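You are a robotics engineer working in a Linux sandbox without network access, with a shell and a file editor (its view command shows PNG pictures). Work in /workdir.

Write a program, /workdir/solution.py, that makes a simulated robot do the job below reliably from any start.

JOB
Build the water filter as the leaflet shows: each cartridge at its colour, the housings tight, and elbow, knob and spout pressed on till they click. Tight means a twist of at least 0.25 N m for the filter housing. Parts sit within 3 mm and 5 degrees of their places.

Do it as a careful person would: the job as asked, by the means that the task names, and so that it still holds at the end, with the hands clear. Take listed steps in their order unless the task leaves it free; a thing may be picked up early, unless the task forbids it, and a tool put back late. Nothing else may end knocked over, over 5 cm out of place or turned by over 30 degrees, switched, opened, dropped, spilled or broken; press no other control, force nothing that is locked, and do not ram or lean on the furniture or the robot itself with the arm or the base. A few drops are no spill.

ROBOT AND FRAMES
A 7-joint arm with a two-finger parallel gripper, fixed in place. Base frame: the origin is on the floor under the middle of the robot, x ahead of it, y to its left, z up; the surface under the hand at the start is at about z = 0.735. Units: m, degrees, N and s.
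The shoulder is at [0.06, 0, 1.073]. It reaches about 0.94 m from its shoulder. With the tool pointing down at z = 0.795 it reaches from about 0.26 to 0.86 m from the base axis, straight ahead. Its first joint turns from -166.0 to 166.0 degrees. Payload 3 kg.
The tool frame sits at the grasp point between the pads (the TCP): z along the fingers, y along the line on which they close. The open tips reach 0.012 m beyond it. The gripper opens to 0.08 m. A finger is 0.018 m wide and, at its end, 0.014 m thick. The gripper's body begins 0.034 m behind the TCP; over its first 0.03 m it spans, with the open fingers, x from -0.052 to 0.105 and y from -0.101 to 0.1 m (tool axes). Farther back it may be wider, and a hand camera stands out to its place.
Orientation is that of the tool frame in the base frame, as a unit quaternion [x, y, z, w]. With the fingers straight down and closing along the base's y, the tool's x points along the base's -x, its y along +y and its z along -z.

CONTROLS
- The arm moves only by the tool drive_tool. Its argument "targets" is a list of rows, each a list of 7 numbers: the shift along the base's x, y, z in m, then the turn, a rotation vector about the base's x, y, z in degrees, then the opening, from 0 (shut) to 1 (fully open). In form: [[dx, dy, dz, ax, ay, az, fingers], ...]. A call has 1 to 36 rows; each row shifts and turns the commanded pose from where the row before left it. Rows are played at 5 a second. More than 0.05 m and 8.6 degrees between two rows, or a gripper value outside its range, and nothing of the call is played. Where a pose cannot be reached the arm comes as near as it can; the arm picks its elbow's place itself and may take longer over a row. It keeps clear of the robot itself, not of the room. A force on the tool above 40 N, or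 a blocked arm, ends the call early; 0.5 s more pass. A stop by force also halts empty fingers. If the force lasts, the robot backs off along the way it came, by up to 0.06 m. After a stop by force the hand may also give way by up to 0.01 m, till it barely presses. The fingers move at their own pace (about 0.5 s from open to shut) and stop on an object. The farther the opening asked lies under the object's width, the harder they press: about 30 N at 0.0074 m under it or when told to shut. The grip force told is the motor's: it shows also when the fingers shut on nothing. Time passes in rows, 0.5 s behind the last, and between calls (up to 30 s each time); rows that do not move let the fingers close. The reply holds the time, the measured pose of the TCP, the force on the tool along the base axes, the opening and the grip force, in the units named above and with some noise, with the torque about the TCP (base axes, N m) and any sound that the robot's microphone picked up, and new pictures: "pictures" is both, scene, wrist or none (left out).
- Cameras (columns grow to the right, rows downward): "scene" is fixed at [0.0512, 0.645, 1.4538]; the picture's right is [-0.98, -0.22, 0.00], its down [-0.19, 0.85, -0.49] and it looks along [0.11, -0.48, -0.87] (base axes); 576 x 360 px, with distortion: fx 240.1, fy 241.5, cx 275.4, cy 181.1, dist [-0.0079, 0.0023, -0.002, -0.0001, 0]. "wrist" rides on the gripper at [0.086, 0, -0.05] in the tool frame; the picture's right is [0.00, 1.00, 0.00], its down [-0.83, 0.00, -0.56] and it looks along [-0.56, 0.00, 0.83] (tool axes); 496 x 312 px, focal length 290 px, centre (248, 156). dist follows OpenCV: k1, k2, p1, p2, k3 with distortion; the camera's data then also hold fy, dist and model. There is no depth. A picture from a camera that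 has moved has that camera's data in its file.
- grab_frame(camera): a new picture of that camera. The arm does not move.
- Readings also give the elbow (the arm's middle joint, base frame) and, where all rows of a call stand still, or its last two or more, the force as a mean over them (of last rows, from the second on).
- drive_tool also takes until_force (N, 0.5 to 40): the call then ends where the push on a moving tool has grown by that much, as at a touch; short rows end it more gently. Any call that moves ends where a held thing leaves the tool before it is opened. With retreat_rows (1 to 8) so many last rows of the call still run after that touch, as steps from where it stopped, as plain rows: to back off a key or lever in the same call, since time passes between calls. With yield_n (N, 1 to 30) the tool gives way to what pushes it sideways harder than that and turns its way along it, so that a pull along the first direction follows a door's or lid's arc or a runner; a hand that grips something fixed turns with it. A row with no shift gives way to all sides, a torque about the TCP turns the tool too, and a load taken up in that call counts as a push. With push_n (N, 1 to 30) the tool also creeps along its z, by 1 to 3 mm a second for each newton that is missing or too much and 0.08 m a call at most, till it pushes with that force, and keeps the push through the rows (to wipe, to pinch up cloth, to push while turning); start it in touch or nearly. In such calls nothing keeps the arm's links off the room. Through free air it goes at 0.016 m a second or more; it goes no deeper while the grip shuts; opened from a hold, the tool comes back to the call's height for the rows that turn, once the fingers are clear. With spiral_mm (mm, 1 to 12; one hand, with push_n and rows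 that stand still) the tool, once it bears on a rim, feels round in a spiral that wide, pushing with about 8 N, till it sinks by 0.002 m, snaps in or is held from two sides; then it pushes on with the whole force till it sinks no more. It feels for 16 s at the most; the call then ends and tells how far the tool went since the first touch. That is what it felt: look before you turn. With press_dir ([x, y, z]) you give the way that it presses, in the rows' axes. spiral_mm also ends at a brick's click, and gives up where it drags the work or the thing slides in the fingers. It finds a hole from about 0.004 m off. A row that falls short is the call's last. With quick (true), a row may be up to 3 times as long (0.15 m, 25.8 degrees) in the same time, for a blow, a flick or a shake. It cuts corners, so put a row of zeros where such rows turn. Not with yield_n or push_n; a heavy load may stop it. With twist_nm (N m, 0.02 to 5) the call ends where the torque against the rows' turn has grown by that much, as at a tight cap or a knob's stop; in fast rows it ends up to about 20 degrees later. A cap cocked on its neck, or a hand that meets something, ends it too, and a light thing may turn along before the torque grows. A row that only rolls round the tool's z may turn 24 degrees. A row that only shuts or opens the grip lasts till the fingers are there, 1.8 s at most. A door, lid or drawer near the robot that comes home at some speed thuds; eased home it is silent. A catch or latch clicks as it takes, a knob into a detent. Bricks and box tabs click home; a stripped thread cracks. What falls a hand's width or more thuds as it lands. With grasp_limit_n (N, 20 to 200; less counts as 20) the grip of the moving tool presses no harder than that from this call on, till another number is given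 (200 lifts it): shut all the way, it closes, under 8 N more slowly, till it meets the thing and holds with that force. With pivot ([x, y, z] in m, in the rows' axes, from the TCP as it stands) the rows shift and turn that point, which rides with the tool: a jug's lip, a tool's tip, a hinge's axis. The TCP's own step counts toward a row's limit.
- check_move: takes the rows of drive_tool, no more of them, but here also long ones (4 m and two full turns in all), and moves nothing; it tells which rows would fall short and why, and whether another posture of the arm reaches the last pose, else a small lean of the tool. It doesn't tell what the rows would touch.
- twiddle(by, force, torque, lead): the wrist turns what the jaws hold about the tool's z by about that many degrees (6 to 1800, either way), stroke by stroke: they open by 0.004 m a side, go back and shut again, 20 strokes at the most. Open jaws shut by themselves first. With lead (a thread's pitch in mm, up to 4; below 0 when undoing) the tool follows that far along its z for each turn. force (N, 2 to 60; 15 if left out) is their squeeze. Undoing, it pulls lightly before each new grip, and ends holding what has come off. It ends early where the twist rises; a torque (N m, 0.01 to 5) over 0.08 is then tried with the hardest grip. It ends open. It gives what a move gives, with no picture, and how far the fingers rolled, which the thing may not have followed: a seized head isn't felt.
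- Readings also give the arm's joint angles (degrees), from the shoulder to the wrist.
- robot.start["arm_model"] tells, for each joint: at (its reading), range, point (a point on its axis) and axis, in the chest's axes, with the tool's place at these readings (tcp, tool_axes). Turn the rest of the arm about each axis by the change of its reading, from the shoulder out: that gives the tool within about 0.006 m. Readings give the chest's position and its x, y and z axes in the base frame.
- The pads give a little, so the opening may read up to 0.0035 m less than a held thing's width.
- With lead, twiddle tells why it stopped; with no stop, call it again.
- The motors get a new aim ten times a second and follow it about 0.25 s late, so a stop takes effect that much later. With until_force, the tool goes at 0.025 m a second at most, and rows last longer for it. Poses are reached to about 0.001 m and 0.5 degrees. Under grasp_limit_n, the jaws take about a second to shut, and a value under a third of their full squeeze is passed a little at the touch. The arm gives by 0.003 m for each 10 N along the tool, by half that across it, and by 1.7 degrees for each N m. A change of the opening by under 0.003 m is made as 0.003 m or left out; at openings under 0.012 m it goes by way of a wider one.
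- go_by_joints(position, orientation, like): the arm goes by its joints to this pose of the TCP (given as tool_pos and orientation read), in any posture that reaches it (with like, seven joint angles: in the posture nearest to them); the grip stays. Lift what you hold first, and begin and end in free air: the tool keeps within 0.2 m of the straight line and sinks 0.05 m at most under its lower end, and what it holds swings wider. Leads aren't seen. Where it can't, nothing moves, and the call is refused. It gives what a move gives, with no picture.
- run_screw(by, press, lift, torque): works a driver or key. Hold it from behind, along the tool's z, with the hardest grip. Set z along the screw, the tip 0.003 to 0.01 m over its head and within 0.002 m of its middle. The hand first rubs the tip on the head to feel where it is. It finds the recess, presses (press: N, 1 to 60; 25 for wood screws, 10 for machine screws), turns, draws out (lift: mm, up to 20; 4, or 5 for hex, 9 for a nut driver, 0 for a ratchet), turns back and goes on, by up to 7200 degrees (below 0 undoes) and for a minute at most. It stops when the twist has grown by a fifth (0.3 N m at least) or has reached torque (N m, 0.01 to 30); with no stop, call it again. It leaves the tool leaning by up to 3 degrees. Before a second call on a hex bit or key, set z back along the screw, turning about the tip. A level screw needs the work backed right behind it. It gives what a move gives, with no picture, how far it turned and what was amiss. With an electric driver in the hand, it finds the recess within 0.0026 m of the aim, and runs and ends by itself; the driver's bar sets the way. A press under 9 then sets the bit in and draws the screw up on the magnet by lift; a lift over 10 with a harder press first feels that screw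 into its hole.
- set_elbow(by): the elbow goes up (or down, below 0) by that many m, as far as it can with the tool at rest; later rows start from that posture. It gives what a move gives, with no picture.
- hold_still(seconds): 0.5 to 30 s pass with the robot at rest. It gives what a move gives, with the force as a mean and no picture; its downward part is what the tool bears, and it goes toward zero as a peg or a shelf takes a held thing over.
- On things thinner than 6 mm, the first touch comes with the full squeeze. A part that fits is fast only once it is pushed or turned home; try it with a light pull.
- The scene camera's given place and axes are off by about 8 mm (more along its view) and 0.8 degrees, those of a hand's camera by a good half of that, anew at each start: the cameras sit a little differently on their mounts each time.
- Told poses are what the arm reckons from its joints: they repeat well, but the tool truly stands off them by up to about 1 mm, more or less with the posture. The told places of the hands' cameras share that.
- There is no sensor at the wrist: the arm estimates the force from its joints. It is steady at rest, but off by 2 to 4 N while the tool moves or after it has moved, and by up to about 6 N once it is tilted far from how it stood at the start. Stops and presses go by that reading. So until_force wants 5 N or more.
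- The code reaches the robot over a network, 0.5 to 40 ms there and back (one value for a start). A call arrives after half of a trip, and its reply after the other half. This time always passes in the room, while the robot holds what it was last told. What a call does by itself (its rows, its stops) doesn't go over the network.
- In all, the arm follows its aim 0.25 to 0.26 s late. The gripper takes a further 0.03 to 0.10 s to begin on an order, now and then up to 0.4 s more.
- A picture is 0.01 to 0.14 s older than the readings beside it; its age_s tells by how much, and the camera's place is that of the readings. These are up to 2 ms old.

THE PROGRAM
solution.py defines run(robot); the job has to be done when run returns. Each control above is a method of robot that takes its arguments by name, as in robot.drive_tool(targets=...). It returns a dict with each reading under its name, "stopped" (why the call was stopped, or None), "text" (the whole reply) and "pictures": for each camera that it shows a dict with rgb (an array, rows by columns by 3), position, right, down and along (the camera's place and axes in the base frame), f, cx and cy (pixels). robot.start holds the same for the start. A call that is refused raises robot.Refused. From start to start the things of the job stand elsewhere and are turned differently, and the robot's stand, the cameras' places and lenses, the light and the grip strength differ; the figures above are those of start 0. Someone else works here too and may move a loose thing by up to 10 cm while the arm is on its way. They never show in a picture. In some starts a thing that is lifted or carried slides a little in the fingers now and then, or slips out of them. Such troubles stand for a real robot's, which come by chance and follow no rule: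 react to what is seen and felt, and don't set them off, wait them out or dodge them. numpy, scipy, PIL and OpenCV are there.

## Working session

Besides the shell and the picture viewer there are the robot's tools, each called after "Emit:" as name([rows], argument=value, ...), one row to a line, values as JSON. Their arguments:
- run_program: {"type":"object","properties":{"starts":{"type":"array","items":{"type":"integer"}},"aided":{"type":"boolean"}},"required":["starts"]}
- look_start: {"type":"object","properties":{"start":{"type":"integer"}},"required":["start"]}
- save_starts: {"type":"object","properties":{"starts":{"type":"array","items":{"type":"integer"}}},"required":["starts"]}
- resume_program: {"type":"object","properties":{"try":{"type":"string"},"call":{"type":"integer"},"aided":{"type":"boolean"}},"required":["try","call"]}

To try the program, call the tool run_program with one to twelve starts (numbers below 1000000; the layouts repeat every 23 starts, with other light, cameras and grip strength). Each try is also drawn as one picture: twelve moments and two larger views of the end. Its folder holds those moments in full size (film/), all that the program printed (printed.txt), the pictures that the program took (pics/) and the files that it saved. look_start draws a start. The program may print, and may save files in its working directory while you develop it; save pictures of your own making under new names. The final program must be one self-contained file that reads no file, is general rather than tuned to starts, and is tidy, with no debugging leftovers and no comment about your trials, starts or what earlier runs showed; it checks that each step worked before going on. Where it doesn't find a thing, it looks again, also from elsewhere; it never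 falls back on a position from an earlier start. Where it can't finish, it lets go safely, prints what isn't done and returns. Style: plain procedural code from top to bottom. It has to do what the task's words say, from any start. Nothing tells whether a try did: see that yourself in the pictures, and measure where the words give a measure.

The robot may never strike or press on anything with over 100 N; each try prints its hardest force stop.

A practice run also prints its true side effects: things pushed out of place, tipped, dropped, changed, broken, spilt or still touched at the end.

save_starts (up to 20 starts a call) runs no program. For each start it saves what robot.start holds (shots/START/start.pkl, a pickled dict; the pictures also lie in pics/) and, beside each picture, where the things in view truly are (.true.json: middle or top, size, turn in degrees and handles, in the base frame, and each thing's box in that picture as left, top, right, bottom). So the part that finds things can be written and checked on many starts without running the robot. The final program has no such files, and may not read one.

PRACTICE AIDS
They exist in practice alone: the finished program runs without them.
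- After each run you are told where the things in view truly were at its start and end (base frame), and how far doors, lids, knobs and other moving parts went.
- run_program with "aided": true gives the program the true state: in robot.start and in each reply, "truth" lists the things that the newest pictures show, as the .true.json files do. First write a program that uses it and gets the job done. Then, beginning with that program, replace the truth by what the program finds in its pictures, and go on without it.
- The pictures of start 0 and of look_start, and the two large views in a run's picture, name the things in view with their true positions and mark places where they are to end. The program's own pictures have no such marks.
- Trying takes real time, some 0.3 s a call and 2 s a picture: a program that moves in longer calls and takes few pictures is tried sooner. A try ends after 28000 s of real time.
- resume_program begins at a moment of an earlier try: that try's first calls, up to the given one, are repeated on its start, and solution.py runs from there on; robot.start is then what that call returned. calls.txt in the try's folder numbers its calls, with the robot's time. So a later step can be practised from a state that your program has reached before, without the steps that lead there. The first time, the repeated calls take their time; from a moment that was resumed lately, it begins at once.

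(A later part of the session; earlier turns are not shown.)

```bash
cd /workdir && cat src/50_pictures.py src/60_finding.py
```

```text
# ---------------------------------------------------------------------------- pictures


FINGER_EDGES = np.array([[(9, side * 49.1, z), (0, 0, 1)] for side in (-1, 1) for z in range(-4, 8)] +
                        [[(9, side * y, 9), (0, 1, 0)] for side in (-1, 1) for y in np.arange(41, 47, 0.5)],
                        float).transpose(1, 0, 2)


def read_picture(reply):
    """The wrist picture of a reply, the tool's pose, and a mask of the pixels that the fingers leave free."""
    picture = reply['pictures']['wrist']
    axes = np.eye(4)
    axes[:3, :3] = Rotation.from_matrix(np.array([picture[axis] for axis in ('right', 'down', 'along')]).T).as_matrix()
    tool = axes @ inverse(CAMERA_MOUNT)
    tool[:3, 3] = 1000 * np.array(reply['tool_pos'])
    rgb = np.asarray(picture['rgb'], np.float32) / 255
    view = {'rgb': rgb, 'tool': tool, 'focal': picture['f'], 'centre': np.array([picture['cx'], picture['cy']]) - 0.5,
            'free': np.ones(rgb.shape[:2], np.float32)}
    for side in (-1, 1):
        corners = box_points((-12, 12), side * (500 * reply['gripper_width'] + np.array([-5, 24])), (-20, 14))
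        paint(view['free'], project(view, CAMERA_MOUNT, corners), 0)
    return view


def paint(image, pixels, value):
    cv2.fillConvexPoly(image, cv2.convexHull(np.round(np.clip(pixels, -2e4, 2e4)).astype(np.int32)), value)


def camera_of(job, view):
    return view['tool'] @ job['mount']


def project(view, camera, points):
    local = (points - camera[:3, 3]) @ camera[:3, :3]
    return local[..., :2] / np.maximum(local[..., 2:], 1.0) * view['focal'] + view['centre']


def sample(image, pixels):
    """Values of an image between its pixels; zero outside it."""
    flat = pixels.reshape(-1, 2)
    rows = np.resize(flat, (len(flat) // 1000 + 1, 1000, 2)).astype(np.float32)
    values = cv2.remap(image, rows, None, cv2.INTER_LINEAR).reshape((-1,) + image.shape[2:])
    return values[:len(flat)].reshape(pixels.shape[:-1] + image.shape[2:])


def slab_span(origin, directions, half):
    directions = np.where(np.abs(directions) < 1e-9, 1e-9, directions)
    a, b = (-half - origin) / directions, (half - origin) / directions
    return np.minimum(a, b), np.maximum(a, b)


def round_span(origin, directions, radius):
    a, b = np.sum(directions ** 2, 1) + 1e-12, directions @ origin
    square = b * b - a * (origin @ origin - radius ** 2)
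    root = np.sqrt(np.maximum(square, 0))
    return np.where(square > 0, (-b - root) / a, np.inf), np.where(square > 0, (-b + root) / a, -np.inf)


def hidden(eye, points, solids, swell):
    """Which points lie behind one of the solids, each taken larger by swell."""
    behind = np.zeros(len(points), bool)
    for solid in solids:
        origin = (eye - solid['pose'][:3, 3]) @ solid['pose'][:3, :3]
        directions = (points - eye) @ solid['pose'][:3, :3]
        half = np.array(solid['half']) + swell - solid.get('rounding', 0) / 3
        if len(half) == 3:
            enter, leave = slab_span(origin, directions, half)
            enter, leave = enter.max(1), leave.min(1)
        else:
            enter, leave = slab_span(origin[2], directions[:, 2], half[1])
            first, last = round_span(origin[:2], directions[:, :2], half[0])
            enter, leave = np.maximum(enter, first), np.minimum(leave, last)
            if solid['bore']:
                first, last = round_span(origin[:2], directions[:, :2], solid['bore'] - swell)
                enter = np.where((first <= enter) & (last > enter), last, enter)
        behind |= (enter < leave) & (enter < 1) & (leave > 0)
    return behind


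def outline(solid, eye):
    """Points on the edges that a solid shows to an eye, and the way in which each edge runs."""
    eye = carry(inverse(solid['pose']), eye)
    points, runs = [np.zeros((0, 3))], [np.zeros((0, 3))]
    if len(solid['half']) == 3:
        rounding, axes = solid['rounding'], np.eye(3)
        half = np.array(solid['half']) - rounding
        for k, a, b in zip(*grid(range(3), (-1, 1), (-1, 1))):
            faces = np.array([a * axes[k - 1], b * axes[k - 2]])
            corner = faces.sum(0) * half
            if half[k] > 8 and np.prod(faces @ (eye - corner) - rounding) < 0:
                out = unit(np.cross(axes[k], eye - corner))
                along = np.linspace(-0.92, 0.92, int(half[k] / 5) + 2)[:, None] * half[k] * axes[k]
                points.append(corner + rounding * out * np.sign(out @ faces.sum(0)) + along)
                runs.append(np.tile(axes[k], (len(along), 1)))
    else:
        radius, half = solid['half']
        if 'sides' in solid['edges'] and np.hypot(*eye[:2]) > 1.5 * radius:
            heights = np.linspace(-0.8, 0.8, int(half / 2) + 2) * half
            for sign in (-1, 1):
                angle = np.arctan2(eye[1], eye[0]) + sign * np.arccos(radius / np.hypot(*eye[:2]))
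                points.append([radius * np.cos(angle), radius * np.sin(angle), 0] + heights[:, None] * UP)
                runs.append(np.tile(UP, (len(heights), 1)))
        for name, height in (('foot', -half), ('top', half)):
            for rim in (radius, solid['bore'])[:1 + ('bore' in solid['edges'])] * (name in solid['edges']):
                angle = np.linspace(0, 2 * np.pi, int(rim) + 14, endpoint=False)
                points.append(np.c_[rim * np.cos(angle), rim * np.sin(angle), np.full(len(angle), height)])
                runs.append(np.c_[-np.sin(angle), np.cos(angle), 0 * angle])
    return carry(solid['pose'], np.vstack(points)), np.vstack(runs) @ solid['pose'][:3, :3].T


def visible_outline(thing, others, view, camera):
    own = solids_of([thing])
    points, runs = map(np.vstack, zip(*[outline(solid, camera[:3, 3]) for solid in own]))
    pixels = project(view, camera, points)
    inside = (np.abs(pixels - view['centre']) < view['centre'] - 4).all(1) & (sample(view['free'], pixels) > 0.99)
    points, runs = points[inside], runs[inside]
    if len(points):
        covers = [solid for solid in others if gaps(points[0] + np.linspace(0, 1, 8)[:, None] * (camera[:3, 3] - points[0]),
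                                                    [solid]).min() < np.ptp(points, axis=0).sum() + 40]
        clear = ~hidden(camera[:3, 3], points, own, -0.3) & ~hidden(camera[:3, 3], points, covers, 1.0)
        points, runs = points[clear], runs[clear]
    return points, runs


def find_edges(view, camera, points, runs, window):
    """Offset in pixels from each model edge to the picture's edge near it, its weight, and its gradient in space."""
    pixels = project(view, camera, points)
    normals = unit(project(view, camera, points + 0.1 * runs) - pixels)[:, ::-1] * [1, -1]
    offsets = np.arange(-window - 1, window + 1.01, 0.25)
    profile = sample(view['rgb'], pixels[:, None] + offsets[:, None] * normals[:, None])
    slope = np.linalg.norm(profile[:, 6:] - profile[:, :-6], axis=2)
    offsets = offsets[3:-3]
    peaks = (slope[:, 1:-1] >= slope[:, :-2]) & (slope[:, 1:-1] >= slope[:, 2:])
    best = np.argmax(peaks * slope[:, 1:-1] * np.exp(-0.5 * (offsets[1:-1] / window) ** 2), 1) + 1
    rows = np.arange(len(points))
    strength = slope[rows, best] * peaks[rows, best - 1]
    crest = np.maximum(slope - 0.7 * slope[rows, best, None], 0) * (np.abs(offsets - offsets[best, None]) < 1.1) + 1e-9
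    local = (points - camera[:3, 3]) @ camera[:3, :3]
    gradient = np.c_[normals, -np.sum(normals * local[:, :2], 1) / local[:, 2]] * view['focal'] / local[:, 2:]
    return crest @ offsets / crest.sum(1), np.clip((strength - 0.025) / 0.08, 0, 1), gradient @ camera[:3, :3].T


def leverage(frame, points, gradient):
    """How far edges move in the picture for a shift along, and a turn about, each axis of a frame."""
    turning = np.radians(np.cross(points - frame[:3, 3], gradient))
    return np.c_[gradient @ frame[:3, :3], turning @ frame[:3, :3]]


def nudge(values):
    return shift(*values[:3]) @ turn(*values[3:])


def fit(job, views, things, leeway, windows=(5, 3, 2, 1.5, 1.5), frames=None, fingers=None):
    """Moves things till their outlines lie on the pictures' edges.

    leeway tells how far each is expected to shift along and turn about the axes of its frame.
    Given a picture of the open fingers, it also moves the camera on its mount.
    Returns for each thing the share of its visible outline that has found an edge.
    """
    frames = frames or [shift(*solids_of([thing])[0]['pose'][:3, 3]) for thing in things]
    starts, mount = [thing['pose'] for thing in things], job['mount']
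    mount_leeway = [1e-4] * 6 if fingers is None else [5, 5, 5, 0.6, 0.6, 0.6]
    stiffness = 1 / np.r_[np.tile(leeway, len(things)), mount_leeway] ** 2
    values = np.zeros(len(stiffness))
    for window in windows:
        blocks, owners = [], []
        for index, thing in enumerate(things):
            others = solids_of([other for other in things_but(job, thing, job['held']) if other['kind'] != 'board'])
            for view in views:
                camera = camera_of(job, view)
                points, runs = visible_outline(thing, others, view, camera)
                if len(points) > 5:
                    offset, weight, gradient = find_edges(view, camera, points, runs, window)
                    rows = np.zeros((len(points), len(values)))
                    rows[:, 6 * index:6 * index + 6] = leverage(frames[index] @ shift(*values[6 * index:][:3]), points, gradient)
                    rows[:, -6:] = -leverage(camera, points, gradient)
                    blocks.append(np.c_[rows, offset, weight])
                    owners += [index] * len(points)
        if not blocks:
            return [0.0] * len(things)
        if fingers is not None and window <= 5:
            offset, weight, gradient = find_edges(fingers, job['mount'], *FINGER_EDGES, window)
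            blocks.append(np.c_[np.zeros((len(offset), len(values) - 6)), -leverage(job['mount'], FINGER_EDGES[0], gradient),
                                offset, 4 * weight])
            owners += [-1] * len(offset)
        table = np.vstack(blocks)
        rows, offset, weight = table[:, :-2], table[:, -2], table[:, -1]
        step = np.zeros(len(values))
        for _ in range(8):
            trust = weight / (1 + ((offset - rows @ step) / (window / 3)) ** 2)
            step = np.linalg.solve(rows.T * trust @ rows + np.diag(stiffness), rows.T @ (trust * offset) - stiffness * values)
        values += step
        job['mount'] = mount @ nudge(values[-6:])
        for index, thing in enumerate(things):
            thing['pose'] = frames[index] @ nudge(values[6 * index:][:6]) @ inverse(frames[index]) @ starts[index]
    found = (np.abs(offset - rows @ step) < 0.9) & (weight > 0.2)
    return [found[np.array(owners) == index].sum() / max(owners.count(index), 20) for index in range(len(things))]


# ---------------------------------------------------------------------------- finding things


def ramp(values, zero, one):
    return np.clip((values - zero) / (one - zero), 0, 1).astype(np.float32)


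def measure_light(job, views):
    """Takes the colour of white and the warmth of the wood from the pictures."""
    pixels = np.vstack([view['rgb'][::3, ::3][view['free'][::3, ::3] > 0] for view in views])
    darkest = pixels.min(1)
    white = np.median(pixels[darkest >= np.percentile(darkest, 95)], 0)
    job['balance'] = (white.mean() / white).astype(np.float32)
    pixels = pixels * job['balance'] + 0.03
    warmth = np.log(pixels[:, 0] / pixels[:, 2])
    job['warmth'] = np.median(warmth[warmth > 0.3])


def colour_maps(job, view):
    """For each colour, how well each pixel of a picture matches it."""
    if 'colours' not in view:
        red, green, blue = cv2.split(cv2.GaussianBlur(view['rgb'], (0, 0), 0.7) * job['balance'] + np.float32(0.03))
        warmth, light = np.log(red / blue) / job['warmth'], (red + green + blue) / 3
        yellow = (green - blue) / np.maximum(red - blue, 0.02)
        neutral = ramp(warmth, 0.5, 0.25) * ramp(warmth, -0.9, -0.55)
        wood = ramp(warmth, 0.15, 0.35)
        slope = np.hypot(*[cv2.Sobel(np.log(light), cv2.CV_32F, k, 1 - k) / 8 for k in (0, 1)])
        busy = ramp(cv2.GaussianBlur(slope, (0, 0), 1.2), 0.025, 0.09)
        pale = ramp(cv2.GaussianBlur(ramp(warmth, 0.6, 0.3), (0, 0), 1), 0, 0.5)
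        maps = {
            'white': neutral * ramp(light, 0.35, 0.55), 'grey': neutral * ramp(light, 0.18, 0.3),
            'black': ramp(warmth, 0.7, 0.4) * ramp(warmth, -1.2, -0.8) * ramp(light, 0.38, 0.26),
            'clear': ramp(warmth, 0.5, 0.25), 'blue': ramp(warmth, -0.45, -0.9),
            'orange': ramp(warmth, 1.3, 1.6) * ramp(red - blue, 0.2, 0.35),
            'pine': wood * ramp(yellow, 0.45, 0.53), 'walnut': wood * ramp(yellow, 0.53, 0.45),
            'chrome': busy, 'sheen': busy * (0.6 + 0.4 * pale), 'gleam': busy * (0.2 + 0.8 * pale)}
        view['colours'] = {colour: match.astype(np.float16) for colour, match in maps.items()}
    return view['colours']


def shown_as(colour, pose):
    """Chrome mirrors the room while it stands, and the white ceiling once it lies."""
    return 'gleam' if colour == 'chrome' and pose[2, 2] < 0.9 else colour


def silhouette(job, view, solid, swell):
    """Mask of the pixels that a solid, taken larger by swell, covers in a picture."""
    camera, mask = camera_of(job, view), np.zeros_like(view['free'])
    half = np.array(solid['half']) + swell
    if len(half) == 3:
        corners = box_points(*[np.linspace(-h, h, 5) for h in half])
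    else:
        angle, height = grid(np.radians(np.arange(0, 360, 30)), (-half[1], half[1]))
        corners = np.c_[half[0] * np.cos(angle), half[0] * np.sin(angle), height]
    corners = carry(solid['pose'], corners)
    ahead = (corners - camera[:3, 3]) @ camera[:3, 2] > 5
    if ahead.any():
        paint(mask, project(view, camera, corners[ahead]), 1)
    return mask


def unexplained(job, view, known):
    """Mask of the pixels that neither the fingers nor the known things account for."""
    mask = view['free'].copy()
    for solid in solids_of([thing for thing in known if thing['kind'] != 'board']):
        plain = solid['colour'] in ('white', 'black', 'blue', 'orange', 'pine')
        mask *= 1 - silhouette(job, view, solid, 3) * (colour_maps(job, view)[solid['colour']] if plain else 1)
    return mask


def belief(job, views, masks, colour, points):
    """How far the pictures agree that there is this colour at the points."""
    total, seen = 0.1, 0.5
    for view, mask in zip(views, masks):
        pair = sample(cv2.merge([colour_maps(job, view)[colour] * mask, mask]), project(view, camera_of(job, view), points))
        total, seen = total + pair[..., 0], seen + pair[..., 1]
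    return total / seen


def skin(piece, swell):
    """Points on the walls of a piece that is taken larger or smaller by swell."""
    if len(piece['half']) == 3:
        x, y, z = piece['half']
        points = box_points(np.linspace(-1, 1, 9) * (x + swell), np.linspace(-1, 1, 7) * (y + swell), (-1, 0, 1))
        return carry(piece['pose'], points[points[:, 2] == 0] + UP * z / 2)
    radius, half = piece['half']
    if piece['bore'] > 0.7 * radius and half < 5:
        rings = [(radius + swell, 0), (piece['bore'] - swell, 0)] if swell > 0 else [((radius + piece['bore']) / 2, 0)]
    else:
        ends = max(half + min(swell, 0), 0)
        rings = [(max(radius + swell, 0), z) for z in np.linspace(-ends, ends, int(half / 12) + 2)]
        rings += [(radius / 2, side * (half + swell)) for side in (-1, 1) if swell > 0]
    angle = np.linspace(0, 2 * np.pi, 4 + 2 * int(radius / 6), endpoint=False)
    return carry(piece['pose'], np.vstack([np.c_[r * np.cos(angle), r * np.sin(angle), z + 0 * angle] for r, z in rings]))


def probes(thing, margin):
    """For each telling colour of a thing: points that should show it, and points around it that should not."""
    shape, found = thing['shape'], []
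    for colour in ('white', 'blue') if thing['kind'] == 'base' else dict.fromkeys(piece['colour'] for piece in shape):
        pieces = [piece for piece in shape if piece['colour'] == colour]
        inner = np.vstack([skin(piece, -0.7 * margin) for piece in pieces])
        outer = np.vstack([skin(piece, margin) for piece in pieces])
        outer = outer[gaps(outer, shape if colour == 'clear' else pieces) > 0.8 * margin]
        found.append((colour, inner, outer, 1.0 if len(inner) > 25 or len(shape) == 1 else 0.4))
    return found


def likeness(job, views, masks, thing, poses, margin, quick=False):
    """How much the pictures look as if a thing had each of the poses, from zero to one."""
    scores, weights = [], []
    for colour, inner, outer, weight in probes(thing, margin):
        colour = shown_as(colour, poses[0])
        if quick:
            inner, outer = inner[::len(inner) // 5 + 1], outer[::len(outer) // 5 + 1]
        scores.append(belief(job, views, masks, colour, carry(poses, inner)).mean(1) -
                      0.7 * belief(job, views, masks, colour, carry(poses, outer)).mean(1))
        weights.append(weight)
    return np.average(scores, 0, weights)


def ground_height(job, places):
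    """Height of what a thing at each of the places would rest on."""
    height = np.full(len(places), TABLE)
    for thing in job['things']:
        if thing['kind'] in ('board', 'rest', 'base', 'stand'):
            slab = solids_of([thing])[0]
            local = (places[:, :2] - slab['pose'][:2, 3]) @ slab['pose'][:2, :2]
            over = (np.abs(local) < slab['half'][:2]).all(1)
            height[over] = np.maximum(height[over], slab['pose'][2, 3] + slab['half'][2])
    return height


def points_on(kind):
    return np.vstack([skin(piece, 0) for piece in SHAPES[kind]])


def on_ground(kind, poses):
    """Poses of a part, moved up or down till it just touches level ground at the origin."""
    return shift(z=-carry(poses, points_on(kind))[..., 2].min(-1)) @ poses


def tipped(kind, tilt, spins=(0,)):
    """Poses of a part that is spun about its axis and tipped over in any direction, with its middle over the origin."""
    yaw, spin = grid(np.arange(0, 360, 10 if len(spins) == 1 else 20), spins)
    return on_ground(kind, turn(z=yaw) @ turn(y=tilt) @ turn(z=spin) @ shift(z=-LENGTHS[kind] / 2))


def resting_ways(kind):
    """The ways in which a thing can rest, likeliest first, each as poses on level ground around the origin."""
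    yaws = turn(z=np.arange(0, 360, 10))
    if kind not in LENGTHS:
        return [turn(z=np.arange(0, 360, 4))]
    if kind == 'seal':
        leaning = yaws[::2, None] @ turn(y=[-12, -21, -35, -50, -65, -80]) @ shift(SHAPES[kind][0]['half'][0])
        return [shift(z=[0]), shift(z=[BOSS_TOP - SLAB]), leaning.reshape(-1, 4, 4)]
    if kind == 'spout':
        return [tipped(kind, FLAT_TILTS[kind], [spin]) for spin in (2.3, 177.7)]
    lying, upturned = tipped(kind, 90), yaws @ shift(z=LENGTHS[kind]) @ turn(x=180)
    if kind == 'elbow':
        return [yaws, tipped(kind, 90, [-100]), tipped(kind, 90, [100]), lying, tipped(kind, 54, [180]), upturned]
    return [yaws[:1], lying[:18] if kind in CARTRIDGES else lying] + [upturned[:1]] * (kind == 'knob')


def propped_ways(kind):
    """Further ways, in which a part that has fallen may lean on something."""
    if kind not in LENGTHS or kind in ('seal', 'spout'):
        return []
    tilts = (30, 55, 75) if kind in CARTRIDGES else (30, 55, 75, 88, 102, 125, 150)
    return [tipped(kind, tilt, np.arange(0, 360, 36) if kind == 'elbow' else [0]) for tilt in tilts]


def upright(thing):
    return abs(thing['pose'][2, 2]) > np.cos(np.radians(2))


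def rests_level(thing):
    """Whether a thing is taken to rest flat on the ground, so that only its place and heading have to be found."""
    flat = abs(angle_between(thing['pose'][:3, 2], UP) - FLAT_TILTS.get(thing['kind'], np.inf)) < 0.1
    return flat or upright(thing) and thing['kind'] != 'spout'


def refit(job, views, thing, windows=(4, 3, 2, 1.5)):
    """Fits a thing's pose to the pictures and tells how well its outline matches."""
    level = rests_level(thing)
    height = 0.3 if thing['kind'] in LENGTHS else 0.01
    edges = fit(job, views, [thing], [4, 4, height, 0.01, 0.01, 5] if level else [4, 4, 4, 4, 4, 6], windows)[0]
    if not level:
        ground = ground_height(job, carry(thing['pose'], skin(thing['shape'][0], 0))).min()
        thing['pose'] = shift(z=np.clip(ground - heights_of(thing)[0], 0, 1.5)) @ thing['pose']
    return edges


def polish(thing, merit, spread, frame, count=150):
    """Tries ever smaller changes of a thing's pose, along the axes of a frame, and keeps those of most merit."""
    random = np.random.default_rng(0)
    for scale in (1, 0.7, 0.5, 0.3, 0.15):
        changes = np.vstack([np.zeros(6), scale * random.normal(size=(count, 6)) * spread])
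        poses = frame @ shift(*changes[:, :3].T) @ turn(*changes[:, 3:].T) @ inverse(frame) @ thing['pose']
        thing['pose'] = poses[np.argmax(merit(poses))]


def edge_merit(job, views, thing):
    """A measure, for poses near a held thing's own, of how much of its outline lies on edges in all the pictures."""
    view, camera = views[-1], camera_of(job, views[-1])
    points, runs = visible_outline(thing, [], view, camera)
    normals = unit(project(view, camera, points + 0.1 * runs) - project(view, camera, points))[:, ::-1] * [1, -1]
    points = carry(inverse(thing['pose']), points)
    smooth = [cv2.GaussianBlur(other['rgb'], (0, 0), 1.5) for other in views]
    slopes = [[cv2.Sobel(rgb, cv2.CV_32F, 1 - k, k) / 8 * view['free'][..., None] for k in (0, 1)] for rgb in smooth]

    def merit(poses):
        pixels = project(view, camera, carry(poses, points))
        across = [sum(sample(slope[k], pixels) * normals[:, k, None] for k in (0, 1)) for slope in slopes]
        return np.tanh(np.linalg.norm(across, axis=-1).min(0) / 0.05).sum(1) / max(len(points), 20)
    return merit


def promising(job, views, masks, kind, ways, places):
    """Those of the places at which the pictures show a thing's colour."""
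    if kind == 'board':
        return places
    core = [(0, 0, CORE_HEIGHTS.get(kind, 16))]
    if kind == 'seal' and len(ways) == 1:
        core = carry(ways[0], skin(SHAPES[kind][0], -5))
    elif kind != 'seal' and ways[0, 2, 2] < 0.99:
        core = carry(ways[0], [UP * LENGTHS[kind] / 2])
    colour = shown_as(SHAPES[kind][kind == 'housing']['colour'], ways[0])
    hint = in_batches(lambda some: belief(job, views, masks, colour, some[:, None] + core).mean(1), places, 20000)
    return places[np.argsort(-hint)[:np.clip(np.sum(hint > 0.5), 1000 if kind == 'base' else 50, 1500)]]


def settle(job, views, masks, model, poses, margin):
    """The thing like a model that matches the pictures best, from the best of some poses on, with its score."""
    merit = partial(likeness, job, views, masks, model, margin=margin)
    thing = dict(model, pose=poses[np.argmax(merit(poses))])
    spread = [margin / 2, margin / 2, 0, 0, 0, 3] if rests_level(thing) else [2, 2, 2, 3, 3, 4]
    polish(thing, merit, spread, shift(*middle_of(thing)))
    edges = refit(job, views, thing, (margin, 0.7 * margin, 3, 2, 1.5))
    return dict(thing, score=edges * merit(thing['pose'][None])[0])


def best_of(job, views, masks, model, ways, places, margin):
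    """The thing like a model that matches the pictures best, of those that rest in these ways at these places."""
    poses = (shift(*promising(job, views, masks, model['kind'], ways, places).T)[:, None] @ ways).reshape(-1, 4, 4)
    scores = in_batches(partial(likeness, job, views, masks, model, margin=margin, quick=True), poses, 20000)
    return settle(job, views, masks, model, poses[np.argsort(-scores)[:800]], margin)


def trace_spout(job, views, masks, model, centre):
    """A few guesses at the spout near a place, leaning in any way: straight runs of chrome with the bend at an end."""
    def best(sets, count):
        scores = in_batches(lambda some: belief(job, views, masks, 'sheen', some).mean(1), sets, 10000)
        return np.argsort(-scores)[:count]
    span, solids = np.arange(-140, 141, 4), [TABLE_TOP] + solids_of(job['things'])
    points = np.stack(grid(centre[0] + span, centre[1] + span, np.arange(TABLE + 4, BOARD + 130, 4)), 1)
    points = points[best(points[:, None], 20000)]
    points = points[np.argsort(gaps(points, solids) < 2, kind='stable')[:6000]]
    starts, ends = np.random.default_rng(0).choice(points, (2, 200000))
    ways = unit(ends - starts)
    runs = best(starts[:, None] + np.arange(0, 121, 12)[:, None] * ways[:, None], 100)
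    swings = unit(np.cross(UP, ways[runs])) * angle_between(UP, ways[runs])[:, None]
    axes = shift(*(starts + 60 * ways)[runs].T) @ turn(*swings.T)
    placings = turn(x=[0, 180])[:, None, None] @ shift(z=np.arange(-110, -40, 6))[:, None] @ SPINS
    poses = (axes[:, None] @ placings.reshape(-1, 4, 4)).reshape(-1, 4, 4)
    line = [(0, 0, z) for z in range(5, 130, 15)] + [on_bend(angle) for angle in range(0, 211, 15)]
    poses = poses[best(carry(poses, line), 8000)]
    poses, guesses = poses[gaps(carry(poses, line), solids).min(1) > -2], []
    while len(poses) and len(guesses) < 3:
        alike = separation(poses, poses[0]) < 50
        guesses.append(settle(job, views, masks, model, poses[alike][:400], 5))
        poses = poses[~alike]
    return guesses


def search(job, views, model, centre, radius):
    """The likeliest thing like a model within a radius that isn't known yet, with a score up to one."""
    kind, masks = model['kind'], [unexplained(job, view, things_but(job, job['held'])) for view in views]
    margin = {'board': 14, 'base': 10}.get(kind, 5)
    span = np.arange(-radius, radius, 0.8 * margin)
    places = np.stack(grid(centre[0] + span, centre[1] + span, [0]), 1)
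    places = places[(np.hypot(*(places - centre)[:, :2].T) < radius) & (np.hypot(*(places - SHOULDER)[:, :2].T) < 1100)]
    places[:, 2] = BOARD if kind in ('board', 'base') else ground_height(job, places)
    if kind == 'stand' and (places[:, 2] > TABLE).any():
        places = places[places[:, 2] > TABLE]
    found, propped = [best_of(job, views, masks, model, ways, places, margin) for ways in resting_ways(kind)], []
    if kind == 'spout':
        places = (centre, middle_of(max(found, key=lambda thing: thing['score'])))
        propped = [guess for place in places for guess in trace_spout(job, views, masks, model, place)]
    elif max(thing['score'] for thing in found) < GOOD_SCORE:
        places = np.vstack([places, places[places[:, 2] > BOARD] * [1, 1, 0] + BOARD * UP])
        propped = [best_of(job, views, masks, model, ways, places, margin) for ways in propped_ways(kind)]
    found += [dict(thing, score=thing['score'] - 0.03) for thing in propped]
    return max(found, key=lambda thing: thing['score'] + 0.03 * (thing is found[0]))


def search_spout(job, views, stand):
    """The spout as it sits on its stand."""
    thing, masks = new_thing('spout'), [unexplained(job, view, things_but(job, stand)) for view in views]
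    merit = partial(likeness, job, views, masks, thing, margin=6)
    yaw, lean = grid(np.arange(0, 360, 4), (0, 3, 6))
    poses = stand['pose'] @ shift(z=13.5) @ turn(z=yaw) @ turn(x=lean)
    thing['pose'] = poses[np.argmax(merit(poses))]
    polish(thing, merit, [0.3, 0.3, 0, 1.2, 1.2, 3], stand['pose'] @ shift(z=22))
    edges = fit(job, views, [thing], [0.5, 0.5, 0.8, 2, 2, 3], (4, 3, 2, 1.5))[0]
    return dict(thing, score=edges * merit(thing['pose'][None])[0])
```

```bash
cd /workdir && cat src/65_looking.py src/70_planning.py
```

```text
# ---------------------------------------------------------------------------- looking

GOOD_SCORE = 0.27
SURVEY_VIEWS = ((-330, -60, -45, 60, 400), (-330, -60, 45, 60, 400), (-100, -80, 90, 70, 380), (-60, -60, 0, 80, 350),
                (0, -40, -60, 55, 330), (100, -80, -75, 70, 380), (340, -80, -45, 60, 400), (340, -80, 45, 60, 400),
                (100, -60, 30, 45, 380))


def take_picture(job):
    pause(job, pictures='wrist')
    return read_picture(job['reply'])


def past_held(job, view):
    """A picture with the held part blanked out."""
    masks = [1 - silhouette(job, view, solid, 4) for solid in solids_of([job['held']] if job['held'] else [])]
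    return dict(view, free=np.prod([view['free']] + masks, 0))


def viewpoints(target, distance):
    """Tool poses within easy reach that aim the camera at a target, with the yaw, pitch and distance of each."""
    yaw, pitch, scale = grid(np.arange(-90, 181, 15), np.arange(35, 91, 5), (0.85, 1, 1.15, 1.3))
    tools = turn(z=heading(target - SHOULDER) + yaw) @ turn(y=pitch - CAMERA_PITCH) @ DOWN
    cameras = tools @ CAMERA_MOUNT
    tools[:, :3, 3] = target - distance * scale[:, None] * cameras[:, :3, 2] - cameras[:, :3, 3]
    easy = strain(tools) < 0.8
    return tools[easy], yaw[easy], pitch[easy], scale[easy]


def look_from_above(job, target, yaw, pitch, distance):
    """A list with one picture of a place, taken from well above everything; empty if the arm can't get there."""
    straighten_arm(job)
    tools, yaws, pitches, scales = viewpoints(target, distance)
    costs = np.abs(yaws - yaw) / 30 + np.abs(pitches - pitch) / 15 + 3 * np.abs(scales - 1)
    for tool in [tools[k] for k in np.argsort(costs) if tools[k, 2, 3] > 970][:2]:
        if travel(job, tool):
            return [past_held(job, take_picture(job))]
    return []


def observe(job, thing, distance, count, target=None):
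    """Pictures of a thing, or of one place on it, from several sides on which nothing hides it."""
    straighten_arm(job)
    target = middle_of(thing) if target is None else target
    tools, _, pitches, scales = viewpoints(target, distance)
    if len(tools):
        free = clearance(tools, obstacles(job), hand_points(job)) > 30
        tools, pitches, scales = tools[free], pitches[free], scales[free]
    eyes = (tools @ CAMERA_MOUNT)[:, :3, 3]
    marks = target + np.array([(0, 0, 0), (12, 0, 5), (-12, 0, 5), (0, 12, 5), (0, -12, 5)])
    rays = marks[:, None] + np.linspace(0.06, 0.8, 16)[:, None] * (eyes[:, None] - marks)[:, :, None]
    costs = 5 * (gaps(rays, obstacles(job, thing)).min(2) < 2).mean(1) + np.abs(pitches - 50) / 40 + 2 * scales + strain(tools)
    views = []
    for _ in range(count + 2):
        if len(views) < count and len(tools):
            here = tool_pose(job)
            best = np.argmin(costs + np.abs(posture(tools)['roll'] - posture(here)['roll']) / 200)
            costs += 3 * ramp(angle_between(eyes - target, eyes[best] - target), 60, 0)
            if travel(job, tools[best]):
                views.append(past_held(job, take_picture(job)))
    return views


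def first_of(job, kind):
    return next(thing for thing in job['things'] if thing['kind'] == kind)


def facing_away(pose):
    """A pose, turned round if need be so that its y leads away from the robot."""
    return pose @ turn(z=180) if carry(inverse(pose), SHOULDER)[1] > 0 else pose


def survey(job):
    """Finds the base, sets the camera's place on the hand right by it, and then finds everything else."""
    for bearings in ((-40, 10, 60), (35, -15, -65)):
        targets = [carry(shift(SHOULDER[0]) @ turn(z=bearing), (680, 0, TABLE)) for bearing in bearings]
        views = [view for target in targets for view in look_from_above(job, target, 0, 60, 580)]
        if not views:
            continue
        measure_light(job, views)
        base = search(job, views, new_thing('base'), np.array([500, 100, 0]), 700)
        for x, y, *view in SURVEY_VIEWS:
            views += look_from_above(job, carry(facing_away(base['pose']), (x, y, 0)), *view)
        measure_light(job, views)
        base = search(job, views, base, base['pose'][:3, 3], 130)
        fingers = dict(views[0], rgb=np.median([view['rgb'] for view in views], 0).astype(np.float32))
        if fit(job, views, [base], [10, 10, 5, 0.02, 0.02, 3], (12, 9, 7, 5, 3, 2, 1.5), fingers=fingers)[0] > 0.5:
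            break
        job['mount'] = CAMERA_MOUNT
    else:
        return False
    job.update(base=base, things=[base], survey=views)
    board = search(job, views, new_thing('board'), base['pose'][:3, 3], 130)
    board['pose'] = facing_away(board['pose'])
    job['things'] += [board, new_thing('leaflet', board['pose'])]
    for kind in ('stand', 'rest', *['seal'] * 3, *['housing'] * 3, 'carbon', 'mineral', 'sediment', 'knob', 'elbow'):
        job['things'].append(search(job, views, new_thing(kind), base['pose'][:3, 3], 620))
    job['things'].append(search_spout(job, views, first_of(job, 'stand')))
    sharp = [thing for thing in job['things'] if thing['kind'] in ('seal', 'knob', *CARTRIDGES)
             and upright(thing) and thing['score'] > GOOD_SCORE]
    fit(job, views, [base] + sharp, [4, 4, 0.3, 0.01, 0.01, 3], (3, 2, 1.5), fingers=fingers)
    for thing in job['things']:
        if thing['kind'] in LENGTHS and thing['score'] < 0.2:
            locate(job, thing)
    return True


def rate(job, views, thing):
    """How well a thing, where it is thought to be, matches the pictures."""
    masks = [unexplained(job, view, things_but(job, thing, job['held'])) for view in views]
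    edges = fit(job, views, [thing], [0.01] * 6, (1.5,))[0]
    return edges * likeness(job, views, masks, thing, thing['pose'][None], 5)[0]


def try_pose(job, views, thing, pose, windows=(6, 4, 3, 2, 1.5)):
    """A copy of a thing, fitted to the pictures from a pose on, with its score."""
    trial = dict(thing, pose=pose)
    edges = refit(job, views, trial, windows)
    return dict(trial, score=rate(job, views, trial) + 0.15 * ramp(edges, 0.65, 0.8))


def hole_shown(job, views, face):
    """How plainly pictures show a dark hole in the middle of the face under a pose; below zero if they show none."""
    rings, total = carry(face, np.multiply.outer((1.5, 8), SPINS[::4, :3, 0])), 0.0
    for view in views:
        camera = camera_of(job, view)
        inner, outer = sample(view['rgb'], project(view, camera, rings)).mean((1, 2)) + 0.02
        facing = unit(face[:3, 3] - camera[:3, 3]) @ face[:3, 2]
        total += ramp(facing, 0.15, 0.5) * np.clip(np.log(outer / inner) - 0.15, -0.15, 0.3)
    return total


def right_way_round(job, views, knob):
    """A knob's pose, or the reverse one, whichever has the hole at its foot; its outline is the same in both."""
    reverse = knob['pose'] @ shift(z=17) @ turn(x=180)
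    foot, top = [hole_shown(job, views, face) for face in (knob['pose'], reverse)]
    print('   hole', round(float(foot), 2), round(float(top), 2), knob['pose'][:3, 2])  # DEBUG
    return reverse if top > foot else knob['pose']


def find_again(job, views, thing, radius):
    """Updates a thing's pose and score from new pictures, if they show it within a radius of its last place."""
    if not views:
        return False
    others = dict(job, things=things_but(job, thing))
    found = search(others, views, thing, middle_of(thing), radius)
    options = [found, try_pose(others, views, thing, thing['pose'])]
    if thing['kind'] == 'spout':
        options.append(search_spout(others, views, first_of(job, 'stand')))
    if thing['kind'] == 'base':
        reverse = angle_between(found['pose'][:3, 0], thing['pose'][:3, 0]) > 90
        options[0] = try_pose(others, views, thing, found['pose'] @ turn(z=180 * reverse), (12, 9, 6, 4, 3, 2, 1.5))
    best = max(options, key=lambda option: option['score'])
    print('   find_again', thing['kind'], radius, [round(float(o['score']), 2) for o in options], 'moved', middle_of(best) - middle_of(thing))  # DEBUG
    if best['score'] < GOOD_SCORE * (0.6 if thing['kind'] in ('spout', 'base') else 1):
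        return False
    thing.update(pose=right_way_round(job, views, best) if thing['kind'] == 'knob' else best['pose'], score=best['score'])
    return True


def locate(job, thing):
    """Looks closely at a thing; where it isn't found, looks around it and then over the whole table."""
    distance = {'housing': 270, 'spout': 300, 'base': 380, **dict.fromkeys(CARTRIDGES, 250)}.get(thing['kind'], 200)
    support = {'seal': 'rest', 'spout': 'stand'}.get(thing['kind'])
    for wide, count in ((0, 3), (1, 3), (2, 4), (None, 5)):
        before, views = middle_of(thing), observe(job, thing, distance, count)
        if find_again(job, views, thing, 60):
            if support:
                refit(job, views, first_of(job, support))
            if np.linalg.norm(middle_of(thing) - before) < 45:
                return True
        elif wide is not None:
            around = np.r_[before[:2], BOARD]
            if wide == 0:
                places = [(around, yaw, 65, 430) for yaw in (-60, 0, 60)]
            else:
                places = [(carry(facing_away(job['base']['pose']), (x, y - 70 * wide + 70, 0)), yaw * (3 - 2 * wide), pitch, far + 60)
                          for x, y, yaw, pitch, far in SURVEY_VIEWS]
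            views = [view for place in places for view in look_from_above(job, *place)]
            if support:
                find_again(job, views, first_of(job, support), 130)
            find_again(job, views, thing, (220, 700, 900)[wide])
    return False

# ---------------------------------------------------------------------------- planning

KEYED = ('elbow', 'spout')
WALL = 7.5
HAND_ROOM = 120.0


def holds(places, yaws, tilts, width, backs=(0,), cost=0.0, steepest=-1, frame=np.eye(4)):
    """Ways to hold a part; those that lean no more than steepest will do for fitting it."""
    return [{'pose': shift(*place) @ frame @ turn(z=yaw) @ turn(y=tilt) @ DOWN @ shift(z=-back), 'width': width,
             'cost': cost + back / 10, 'final': abs(tilt) <= steepest}
            for place in places for yaw in yaws for tilt in tilts for back in backs]


def ways_to_hold(kind):
    near, far = range(-25, 26, 5), [tilt for tilt in range(-140, 141, 10) if abs(tilt) > 25]
    if kind == 'seal':
        return (holds([(0, 24.5, 3)], (0, 180), range(-40, 41, 5), WALL, (6, 8, 10), steepest=40) +
                holds([(0, 0, 3)], [0], range(-80, 81, 5), 55, (2, 5, 8, 10), steepest=40))
    if kind in CARTRIDGES:
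        return (holds([(0, 0, 79)], [0], [*near, *far], 33.4, (0, 4), steepest=40) +
                holds([(0, 0, 64), (0, 0, 49), (0, 0, 18)], [0], far, 33.4, (0, 4), cost=0.2) +
                holds([(0, 0, 88)], [0], [tilt for tilt in range(-145, 146, 5) if abs(tilt) > 35], 33.4, (4, 8), cost=3) +
                holds([(0, 0, 49)], [0], (-100, -90, -80, 80, 90, 100), 33.4, (7, 9), cost=4))
    if kind == 'housing':
        return (holds([(0, 0, 103)], [0], near, 52, steepest=25) +
                holds([(0, 0, 92), (0, 0, 33)], [0], far, 52, (0, 5), cost=0.6) +
                holds([(0, 0, 11)], [0], [tilt for tilt in far if abs(tilt) > 90], 57, (0, 5), cost=1) +
                holds([(0, 0, 75), (0, 0, 58)], [0], far, 52, (0, 5)))
    if kind == 'knob':
        return (holds([(0, 0, 14.5), (0, 0, 16.5)], [0], range(-40, 41, 5), 26.4, steepest=30) +
                holds([(0, 0, 4), (0, 0, 10), (0, 0, 16)], [0], far, 26.4, (0, 4), cost=1))
    if kind == 'elbow':
        yaws = [side + yaw for side in (0, 180) for yaw in range(-30, 31, 10)]
        tilts = [side * tilt for side in (-1, 1) for tilt in range(30, 127, 6)]
        lengthwise = [hold for skew in (-13, -7, 0, 7, 13) for hold in holds(
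            [carry(turn(z=skew), (-5.5, 0, 23.6))], (skew - 90, skew + 90), tilts, 37.5, [6], cost=0.5 + abs(skew) / 50)]
        return (holds([(0, 0, 24.5)], yaws, range(-55, 56, 5), 26, steepest=55) + lengthwise +
                holds([(0, 0, 5)], range(0, 360, 20), (-140, -130, 130, 140), 26, [4], cost=1) +
                holds([(0, 0, 15.5)], (0, 180), range(0, 360, 15), 31, [5], cost=0.5, frame=turn(x=90)))
    flat = [side * tilt for side in (-1, 1) for tilt in range(50, 131, 10)]
    return (holds([on_bend(70), on_bend(90)], (-90, 90), range(-35, 36, 5), 10, steepest=35) +
            holds([(0, 0, 55), (0, 0, 80), (0, 0, 105)], (0, 180), flat, 10, (6, 8, 10, 12), cost=3) +
            holds([(0, 0, 16)], (-20, 0, 20, 160, 180, 200), flat[::2], 25, (2, 5, 9), cost=3) +
            [hold for angle in (30, 70, 110, 150, 180)
             for hold in holds([on_bend(angle)], (0, 180), flat[::2], 10, (8, 10, 12), cost=4, frame=turn(x=angle))])


def grips_for(kind):
    """The ways to hold a part in which the hand doesn't foul it; one for fitting also has to show its foot."""
    grips, shape = [], SHAPES[kind]
    for grip in ways_to_hold(kind):
        pads = np.stack(grid((-9, -4, 0, 4, 9), np.array([-1, 1]) * (grip['width'] / 2 + 2), range(-20, 13, 4)), 1)
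        palm, fingers = [gaps(carry(grip['pose'], points), shape).min() for points in (BODY_POINTS, pads)]
        camera = grip['pose'] @ CAMERA_MOUNT
        foot = (shape[0]['half'][0] + 1) * unit(camera[:3, 3] * [1, 1, 0])
        shown = angle_between(foot - camera[:3, 3], camera[:3, 2]) < 25.5 and not hidden(camera[:3, 3], foot[None], shape, 0)[0]
        blind = not shown and (kind == 'spout' or kind == 'housing' and camera[2, 3] > 140)
        if palm > 4.5 and (fingers > 0.1 or grip['width'] == WALL):
            grips.append(dict(grip, final=grip['final'] and (shown or kind in (*KEYED, 'seal')),
                              cost=grip['cost'] + 2.5 * blind))
    return {key: np.array([grip[key] for grip in grips]) for key in grips[0]}


def raised(tools, distance):
    """Tool poses drawn back as nearly upward as the part between the fingers allows."""
    closing = tools[..., :3, 1]
    return shift(*(distance * unit(UP - closing[..., 2:] * closing)).T) @ tools


def on_peg(kind, pose):
    """Whether a part is the spout and stands up, as it does only on a peg."""
    return kind == 'spout' and pose[2, 2] > 0.9


def in_the_way(job, part):
    """What the hand has to miss when it grips a part; lying parts count as thinner, since they roll aside."""
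    rolling = [thing for thing in things_but(job, part) if thing['kind'] in LENGTHS and abs(thing['pose'][2, 2]) < 0.3]
    thinner = [dict(solid, half=(solid['half'][0] - 2.5, solid['half'][1])) for solid in solids_of(rolling)]
    return obstacles(job, part, *rolling) + thinner


def efforts(tools, widths, solids, lift):
    """How awkward it is to grip or let go at each tool pose and to rise from it; infinite where it can't be done."""
    shape, widths = tools.shape[:-2], np.broadcast_to(widths, tools.shape[:-2]).ravel()
    tools = tools.reshape(-1, 4, 4)
    tilt, slope = angle_between(tools[:, :3, 2], -UP), np.abs(tools[:, 2, 1])
    load = np.maximum(strain(tools), strain(shift(z=lift) @ tools))
    costs = np.full(len(tools), np.inf)
    for width in np.unique(widths):
        chosen = np.flatnonzero((widths == width) & (load < 0.95) & (tilt < 95) & (slope < 0.5))
        tips = np.vstack([finger_points(width + 7), finger_points(width)])
        if len(chosen):
            fingers = clearance(tools[chosen], solids, tips)
            chosen, fingers = chosen[fingers > 0.7], fingers[fingers > 0.7]
        if len(chosen):
            body = np.min([clearance(raised(tools[chosen], d), solids, BODY_POINTS) for d in (0, 35, 75)], 0)
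            costs[chosen] = np.where(body > 3.5, 1.5 * ramp(body, 14, 3) + ramp(fingers, 5, 0), np.inf)
    costs += 2 * load ** 2 + (tilt / 60) ** 2 + 4 * slope + np.abs(posture(tools)['roll']) / 400
    return costs.reshape(shape)


def repeats(part, tools, within=12):
    """A cost for each tool pose that has been tried on a part in vain."""
    flat = tools.reshape(-1, 4, 4)
    return sum(2.5 * (separation(flat, miss) < within).reshape(tools.shape[:-2]) for miss in part['misses'])


def alike_poses(kind, pose):
    """All the poses in which a part would look the same."""
    if kind in KEYED:
        return pose[None]
    if abs(pose[2, 2]) < 0.998:
        pose = pose @ turn(z=heading(pose[2, :3]))
    poses = pose @ SPINS
    return np.vstack([poses, poses @ shift(z=LENGTHS[kind]) @ turn(x=180)]) if kind in (*CARTRIDGES, 'seal') else poses


def free_spots(job, part):
    """Level, open places on the board or the table before it, the handiest first."""
    spots = carry(first_of(job, 'board')['pose'], np.stack(grid(np.arange(-400, 401, 40), np.arange(-290, 100, 30), [0]), 1))
    around = spots[:, None] + 65 * SPINS[::4, :3, 0]
    heights = ground_height(job, around.reshape(-1, 3)).reshape(len(spots), -1)
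    spots[:, 2], around[..., 2] = heights[:, 0], heights
    masks = [view['free'] for view in job['survey']]
    wood = belief(job, job['survey'], masks, 'pine', around).min(1)
    room = gaps(spots, solids_of(things_but(job, part, first_of(job, 'board'))))
    usable = (np.ptp(heights, axis=1) < 1) & (room > 70) & ((heights[:, 0] > TABLE) | (wood > 0.35))
    ways = [np.linalg.norm(spots - place, axis=1) for place in (middle_of(part), middle_of(job['base']))]
    costs = np.abs(np.hypot(*(spots - SHOULDER)[:, :2].T) - 520) - 2 * np.minimum(room, 170) + 0.25 * sum(ways)
    chosen = []
    for spot in spots[usable][np.argsort(costs[usable])]:
        if all(np.linalg.norm(spot - other) > 130 for other in chosen):
            chosen.append(spot)
    return chosen[:3]


def stops_for(job, part):
    """Lots of poses in which a part can be put down, the best lot first; alike poses share a row."""
    kind, beside = part['kind'], solids_of(things_but(job, part, first_of(job, 'board')))
    pegs = [first_of(job, 'stand')['pose'] @ shift(z=13), job['base']['pose'] @ shift(157, 24, SLAB + 3)] * (kind == 'spout')
    lots = [(peg @ SPINS)[gaps(carry(peg @ SPINS, NOZZLE), beside) > 35, None] for peg in pegs]
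    for spot in free_spots(job, part):
        ways = [shift(*spot) @ way for way in resting_ways(kind)]
        if kind == 'spout':
            lying = np.vstack(ways)[::3]
            lots += [lying[gaps(carry(lying, points_on(kind)), beside).min(1) > 15, None]]
        elif kind == 'elbow':
            lots += [ways[0][::2, None], np.vstack(ways[1:3])[::3, None]]
        else:
            lots += [(ways[0] @ SPINS)[None]] + [way[::2, None] @ turn(z=[0, 180]) for way in ways[1:2] * (kind != 'seal')]
    return [lot for lot in lots if len(lot)]


def with_leans(kind, stops):
    """Adds to each row of stops the leaning poses from which a squat part, once let go, falls into that stop."""
    if kind not in ('knob', 'elbow'):
        return stops
    angles = np.array([-1, 1]) * (30 if kind == 'knob' and stops[0, 0, 2, 2] > 0.9 else 16)
    middle = shift(z=LENGTHS[kind] / 2)
    leans = middle @ (turn(y=angles) if kind == 'knob' else turn(x=angles)) @ inverse(middle)
    ground = carry(stops[0, 0], points_on(kind))[:, 2].min()
    return np.hstack([stops, *[shift(z=ground) @ on_ground(kind, stops @ lean) for lean in leans]])


def plan_move(job, part, seat, lift):
    """The best way to bring a part to its seat, or else to a stop from which it can be taken further; or None.

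    A free seal would be squashed by a grip across it, so it is first taken by its wall and hung round its post.
    """
    kind, solids = part['kind'], in_the_way(job, part)
    grips, poses, seats = grips_for(kind), alike_poses(kind, part['pose']), alike_poses(kind, seat)[:len(SPINS)]
    tools, widths, final = poses[:, None] @ grips['pose'], grips['width'], grips['final']
    picking = efforts(tools, widths, solids, 40) + grips['cost'] + repeats(part, tools)
    hung = kind == 'seal' and np.linalg.norm((middle_of(part) - seat[:3, 3])[:2]) < 21
    if kind == 'seal':
        final = final & ((widths == WALL) != hung)
        seats = seats if hung else seats @ shift(0, 10, 11)
    if not np.isfinite(picking).any():
        return None
    placing = np.full((len(seats), len(final)), np.inf)
    placing[:, final] = efforts(seats[:, None] @ grips['pose'][final], widths[final], solids, lift)
    ahead, goals, direct, tables = placing.min(0), seats[placing.argmin(0)], final & (widths != WALL), []
    for stops in [] if hung else stops_for(job, part):
        if (picking + ahead).min() < 6 + 5 * len(tables):
            break
        releases = with_leans(kind, stops)
        table = efforts(releases[:, :, None] @ grips['pose'], widths, solids, 40)
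        if on_peg(kind, stops[0, 0]):
            table[..., ~final & (grips['pose'][:, 2, 3] > 120)] = np.inf
        tables.append((releases, stops.shape[1], table))
        for releases, settled, table in tables * 3:
            onward = (table[:, :settled] + grips['cost'] + ahead).min((1, 2), keepdims=True)
            through = (table + onward + 2 + (np.arange(table.shape[1]) >= settled)[:, None]).reshape(-1, len(final))
            better = through.min(0) < ahead
            ahead[better], direct[better] = through.min(0)[better], False
            goals[better] = releases.reshape(-1, 4, 4)[through.argmin(0)[better]]
    spin, index = np.unravel_index(np.argmin(picking + ahead), picking.shape)
    plan = {'cost': picking[spin, index] + ahead[index], 'part': part, 'pose': poses[spin], 'tool': tools[spin, index],
            'width': widths[index], 'goal': goals[index], 'direct': direct[index], 'rough': False}
    return plan if np.isfinite(plan['cost']) else None


def plan_fetch(job, part):
    """A plan to take a hemmed-in part to a free place, in whatever way the fingers fit round it; or None."""
    middle, low = middle_of(part), heights_of(part)[0]
    spots = [spot for spot in free_spots(job, part) if np.linalg.norm(spot - middle) > 70]
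    yaws, tilts, backs = grid(np.arange(0, 360, 10), np.arange(-45, 46, 15), (0, 6, 10))
    spans = (carry(part['pose'], points_on(part['kind'])) - middle) @ turn(z=yaws)[:, :3, 1].T
    tools = shift(*middle) @ turn(z=yaws) @ shift(y=(spans.min(0) + spans.max(0)) / 2) @ turn(y=tilts) @ DOWN @ shift(z=-backs)
    widths, solids = 2 * np.ceil(np.ptp(spans, axis=0) / 2), in_the_way(job, part)
    costs = efforts(tools, widths, solids, 40) + widths / 10 + backs / 10 + repeats(part, tools)
    fitting = np.flatnonzero(np.isfinite(costs) & (widths < 68) & (gaps(carry(tools, BODY_POINTS), solids_of([part])).min(1) > 4))
    if not len(fitting) or not spots:
        return None
    moves = np.vstack([shift(*spot) @ SPINS[::4] @ shift(*-middle[:2], -low) for spot in spots[:2]])
    costs = costs[fitting] + efforts(moves[:, None] @ tools[fitting], widths[fitting], solids, 40)
    move, index = np.unravel_index(np.argmin(costs), costs.shape)
    plan = {'cost': costs[move, index], 'part': part, 'pose': part['pose'], 'tool': tools[fitting[index]],
            'width': widths[fitting[index]], 'goal': moves[move] @ part['pose'], 'direct': False, 'rough': True}
    return plan if np.isfinite(plan['cost']) else None


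def nozzle_room(poses, seat):
    """How far the nozzle of a spout is from the axis of a seat."""
    return np.linalg.norm((carry(poses, NOZZLE) - seat[:3, 3])[..., :2], axis=-1)


def plan_swivel(job, spout, seat):
    """A plan to turn the spout on its stand till its nozzle leaves the hand room over a seat; or None."""
    grips, peg, angles = grips_for('spout'), shift(*spout['pose'][:3, 3]), np.arange(-120, 121)
    poses = peg @ turn(z=angles) @ inverse(peg) @ spout['pose']
    tools = poses[::10, None] @ grips['pose']
    costs = efforts(tools, grips['width'], in_the_way(job, spout), 40) + repeats(spout, tools)
    rooms, plans = nozzle_room(poses, seat), []
    for last in 10 * np.flatnonzero(rooms[::10] > HAND_ROOM + 10):
        way = np.linspace(len(angles) // 2, last, len(angles)).astype(int)
        totals = costs[np.unique(way // 10)].max(0) + grips['cost'] + abs(angles[last]) / 100 - min(rooms[last], 160) / 30
        path = poses[way] @ grips['pose'][np.argmin(totals)]
        plans.append({'cost': totals.min(), 'part': spout, 'pose': spout['pose'], 'tool': path[0], 'path': path,
                      'width': grips['width'][0], 'rough': False})
    return min((plan for plan in plans if np.isfinite(plan['cost'])), key=lambda plan: plan['cost'], default=None)


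def plan_push(job, part):
    """Two tool poses between which the shut fingers can push a hemmed-in part towards more room; or None."""
    body = carry(part['pose'], points_on(part['kind']))
    low, top = heights_of(part)
    beside = solids_of(things_but(job, part, first_of(job, 'board')))
    yaws, tilts = grid((0, 90, 180, 270), (-40, -20, 0, 20, 40))
    starts, ends, costs = [], [], []
    for spin in SPINS[::2]:
        way = spin[:3, 0]
        for level, length in zip(*grid((low - 1, (low + top) / 2, top - 10), (40, 80))):
            rooms = gaps(body + np.linspace(0, length, 6)[:, None, None] * way, beside).min(1)
            touched = body[body[:, 2] > level]
            middle = touched.mean(0)
            reaches = np.linalg.norm(middle + np.outer((0, length), way) - SHOULDER, axis=1)
            if rooms.min() > min(rooms[0], 0) - 1 and reaches[1] < max(reaches[0] - 10, 850):
                tips = middle + way * (((touched - middle) @ way).min() - 20) + UP * (level - middle[2])
                tools = shift(*tips) @ spin @ turn(z=yaws) @ turn(y=tilts) @ DOWN @ shift(z=-12)
                starts += list(tools)
                ends += list(shift(*way * (length + 10)) @ tools)
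                costs += [length / 40 - min(rooms[-1], 45) / 8] * len(tools)
    if not costs:
        return None
    starts, ends = np.array(starts), np.array(ends)
    middles = shift(*((ends - starts)[:, :3, 3] / 2).T) @ starts
    costs = costs + efforts(np.array([starts, middles, ends]), 0, obstacles(job, part), 40).max(0) + repeats(part, starts, 40)
    best = np.argmin(costs)
    return (starts[best], ends[best]) if np.isfinite(costs[best]) else None
```

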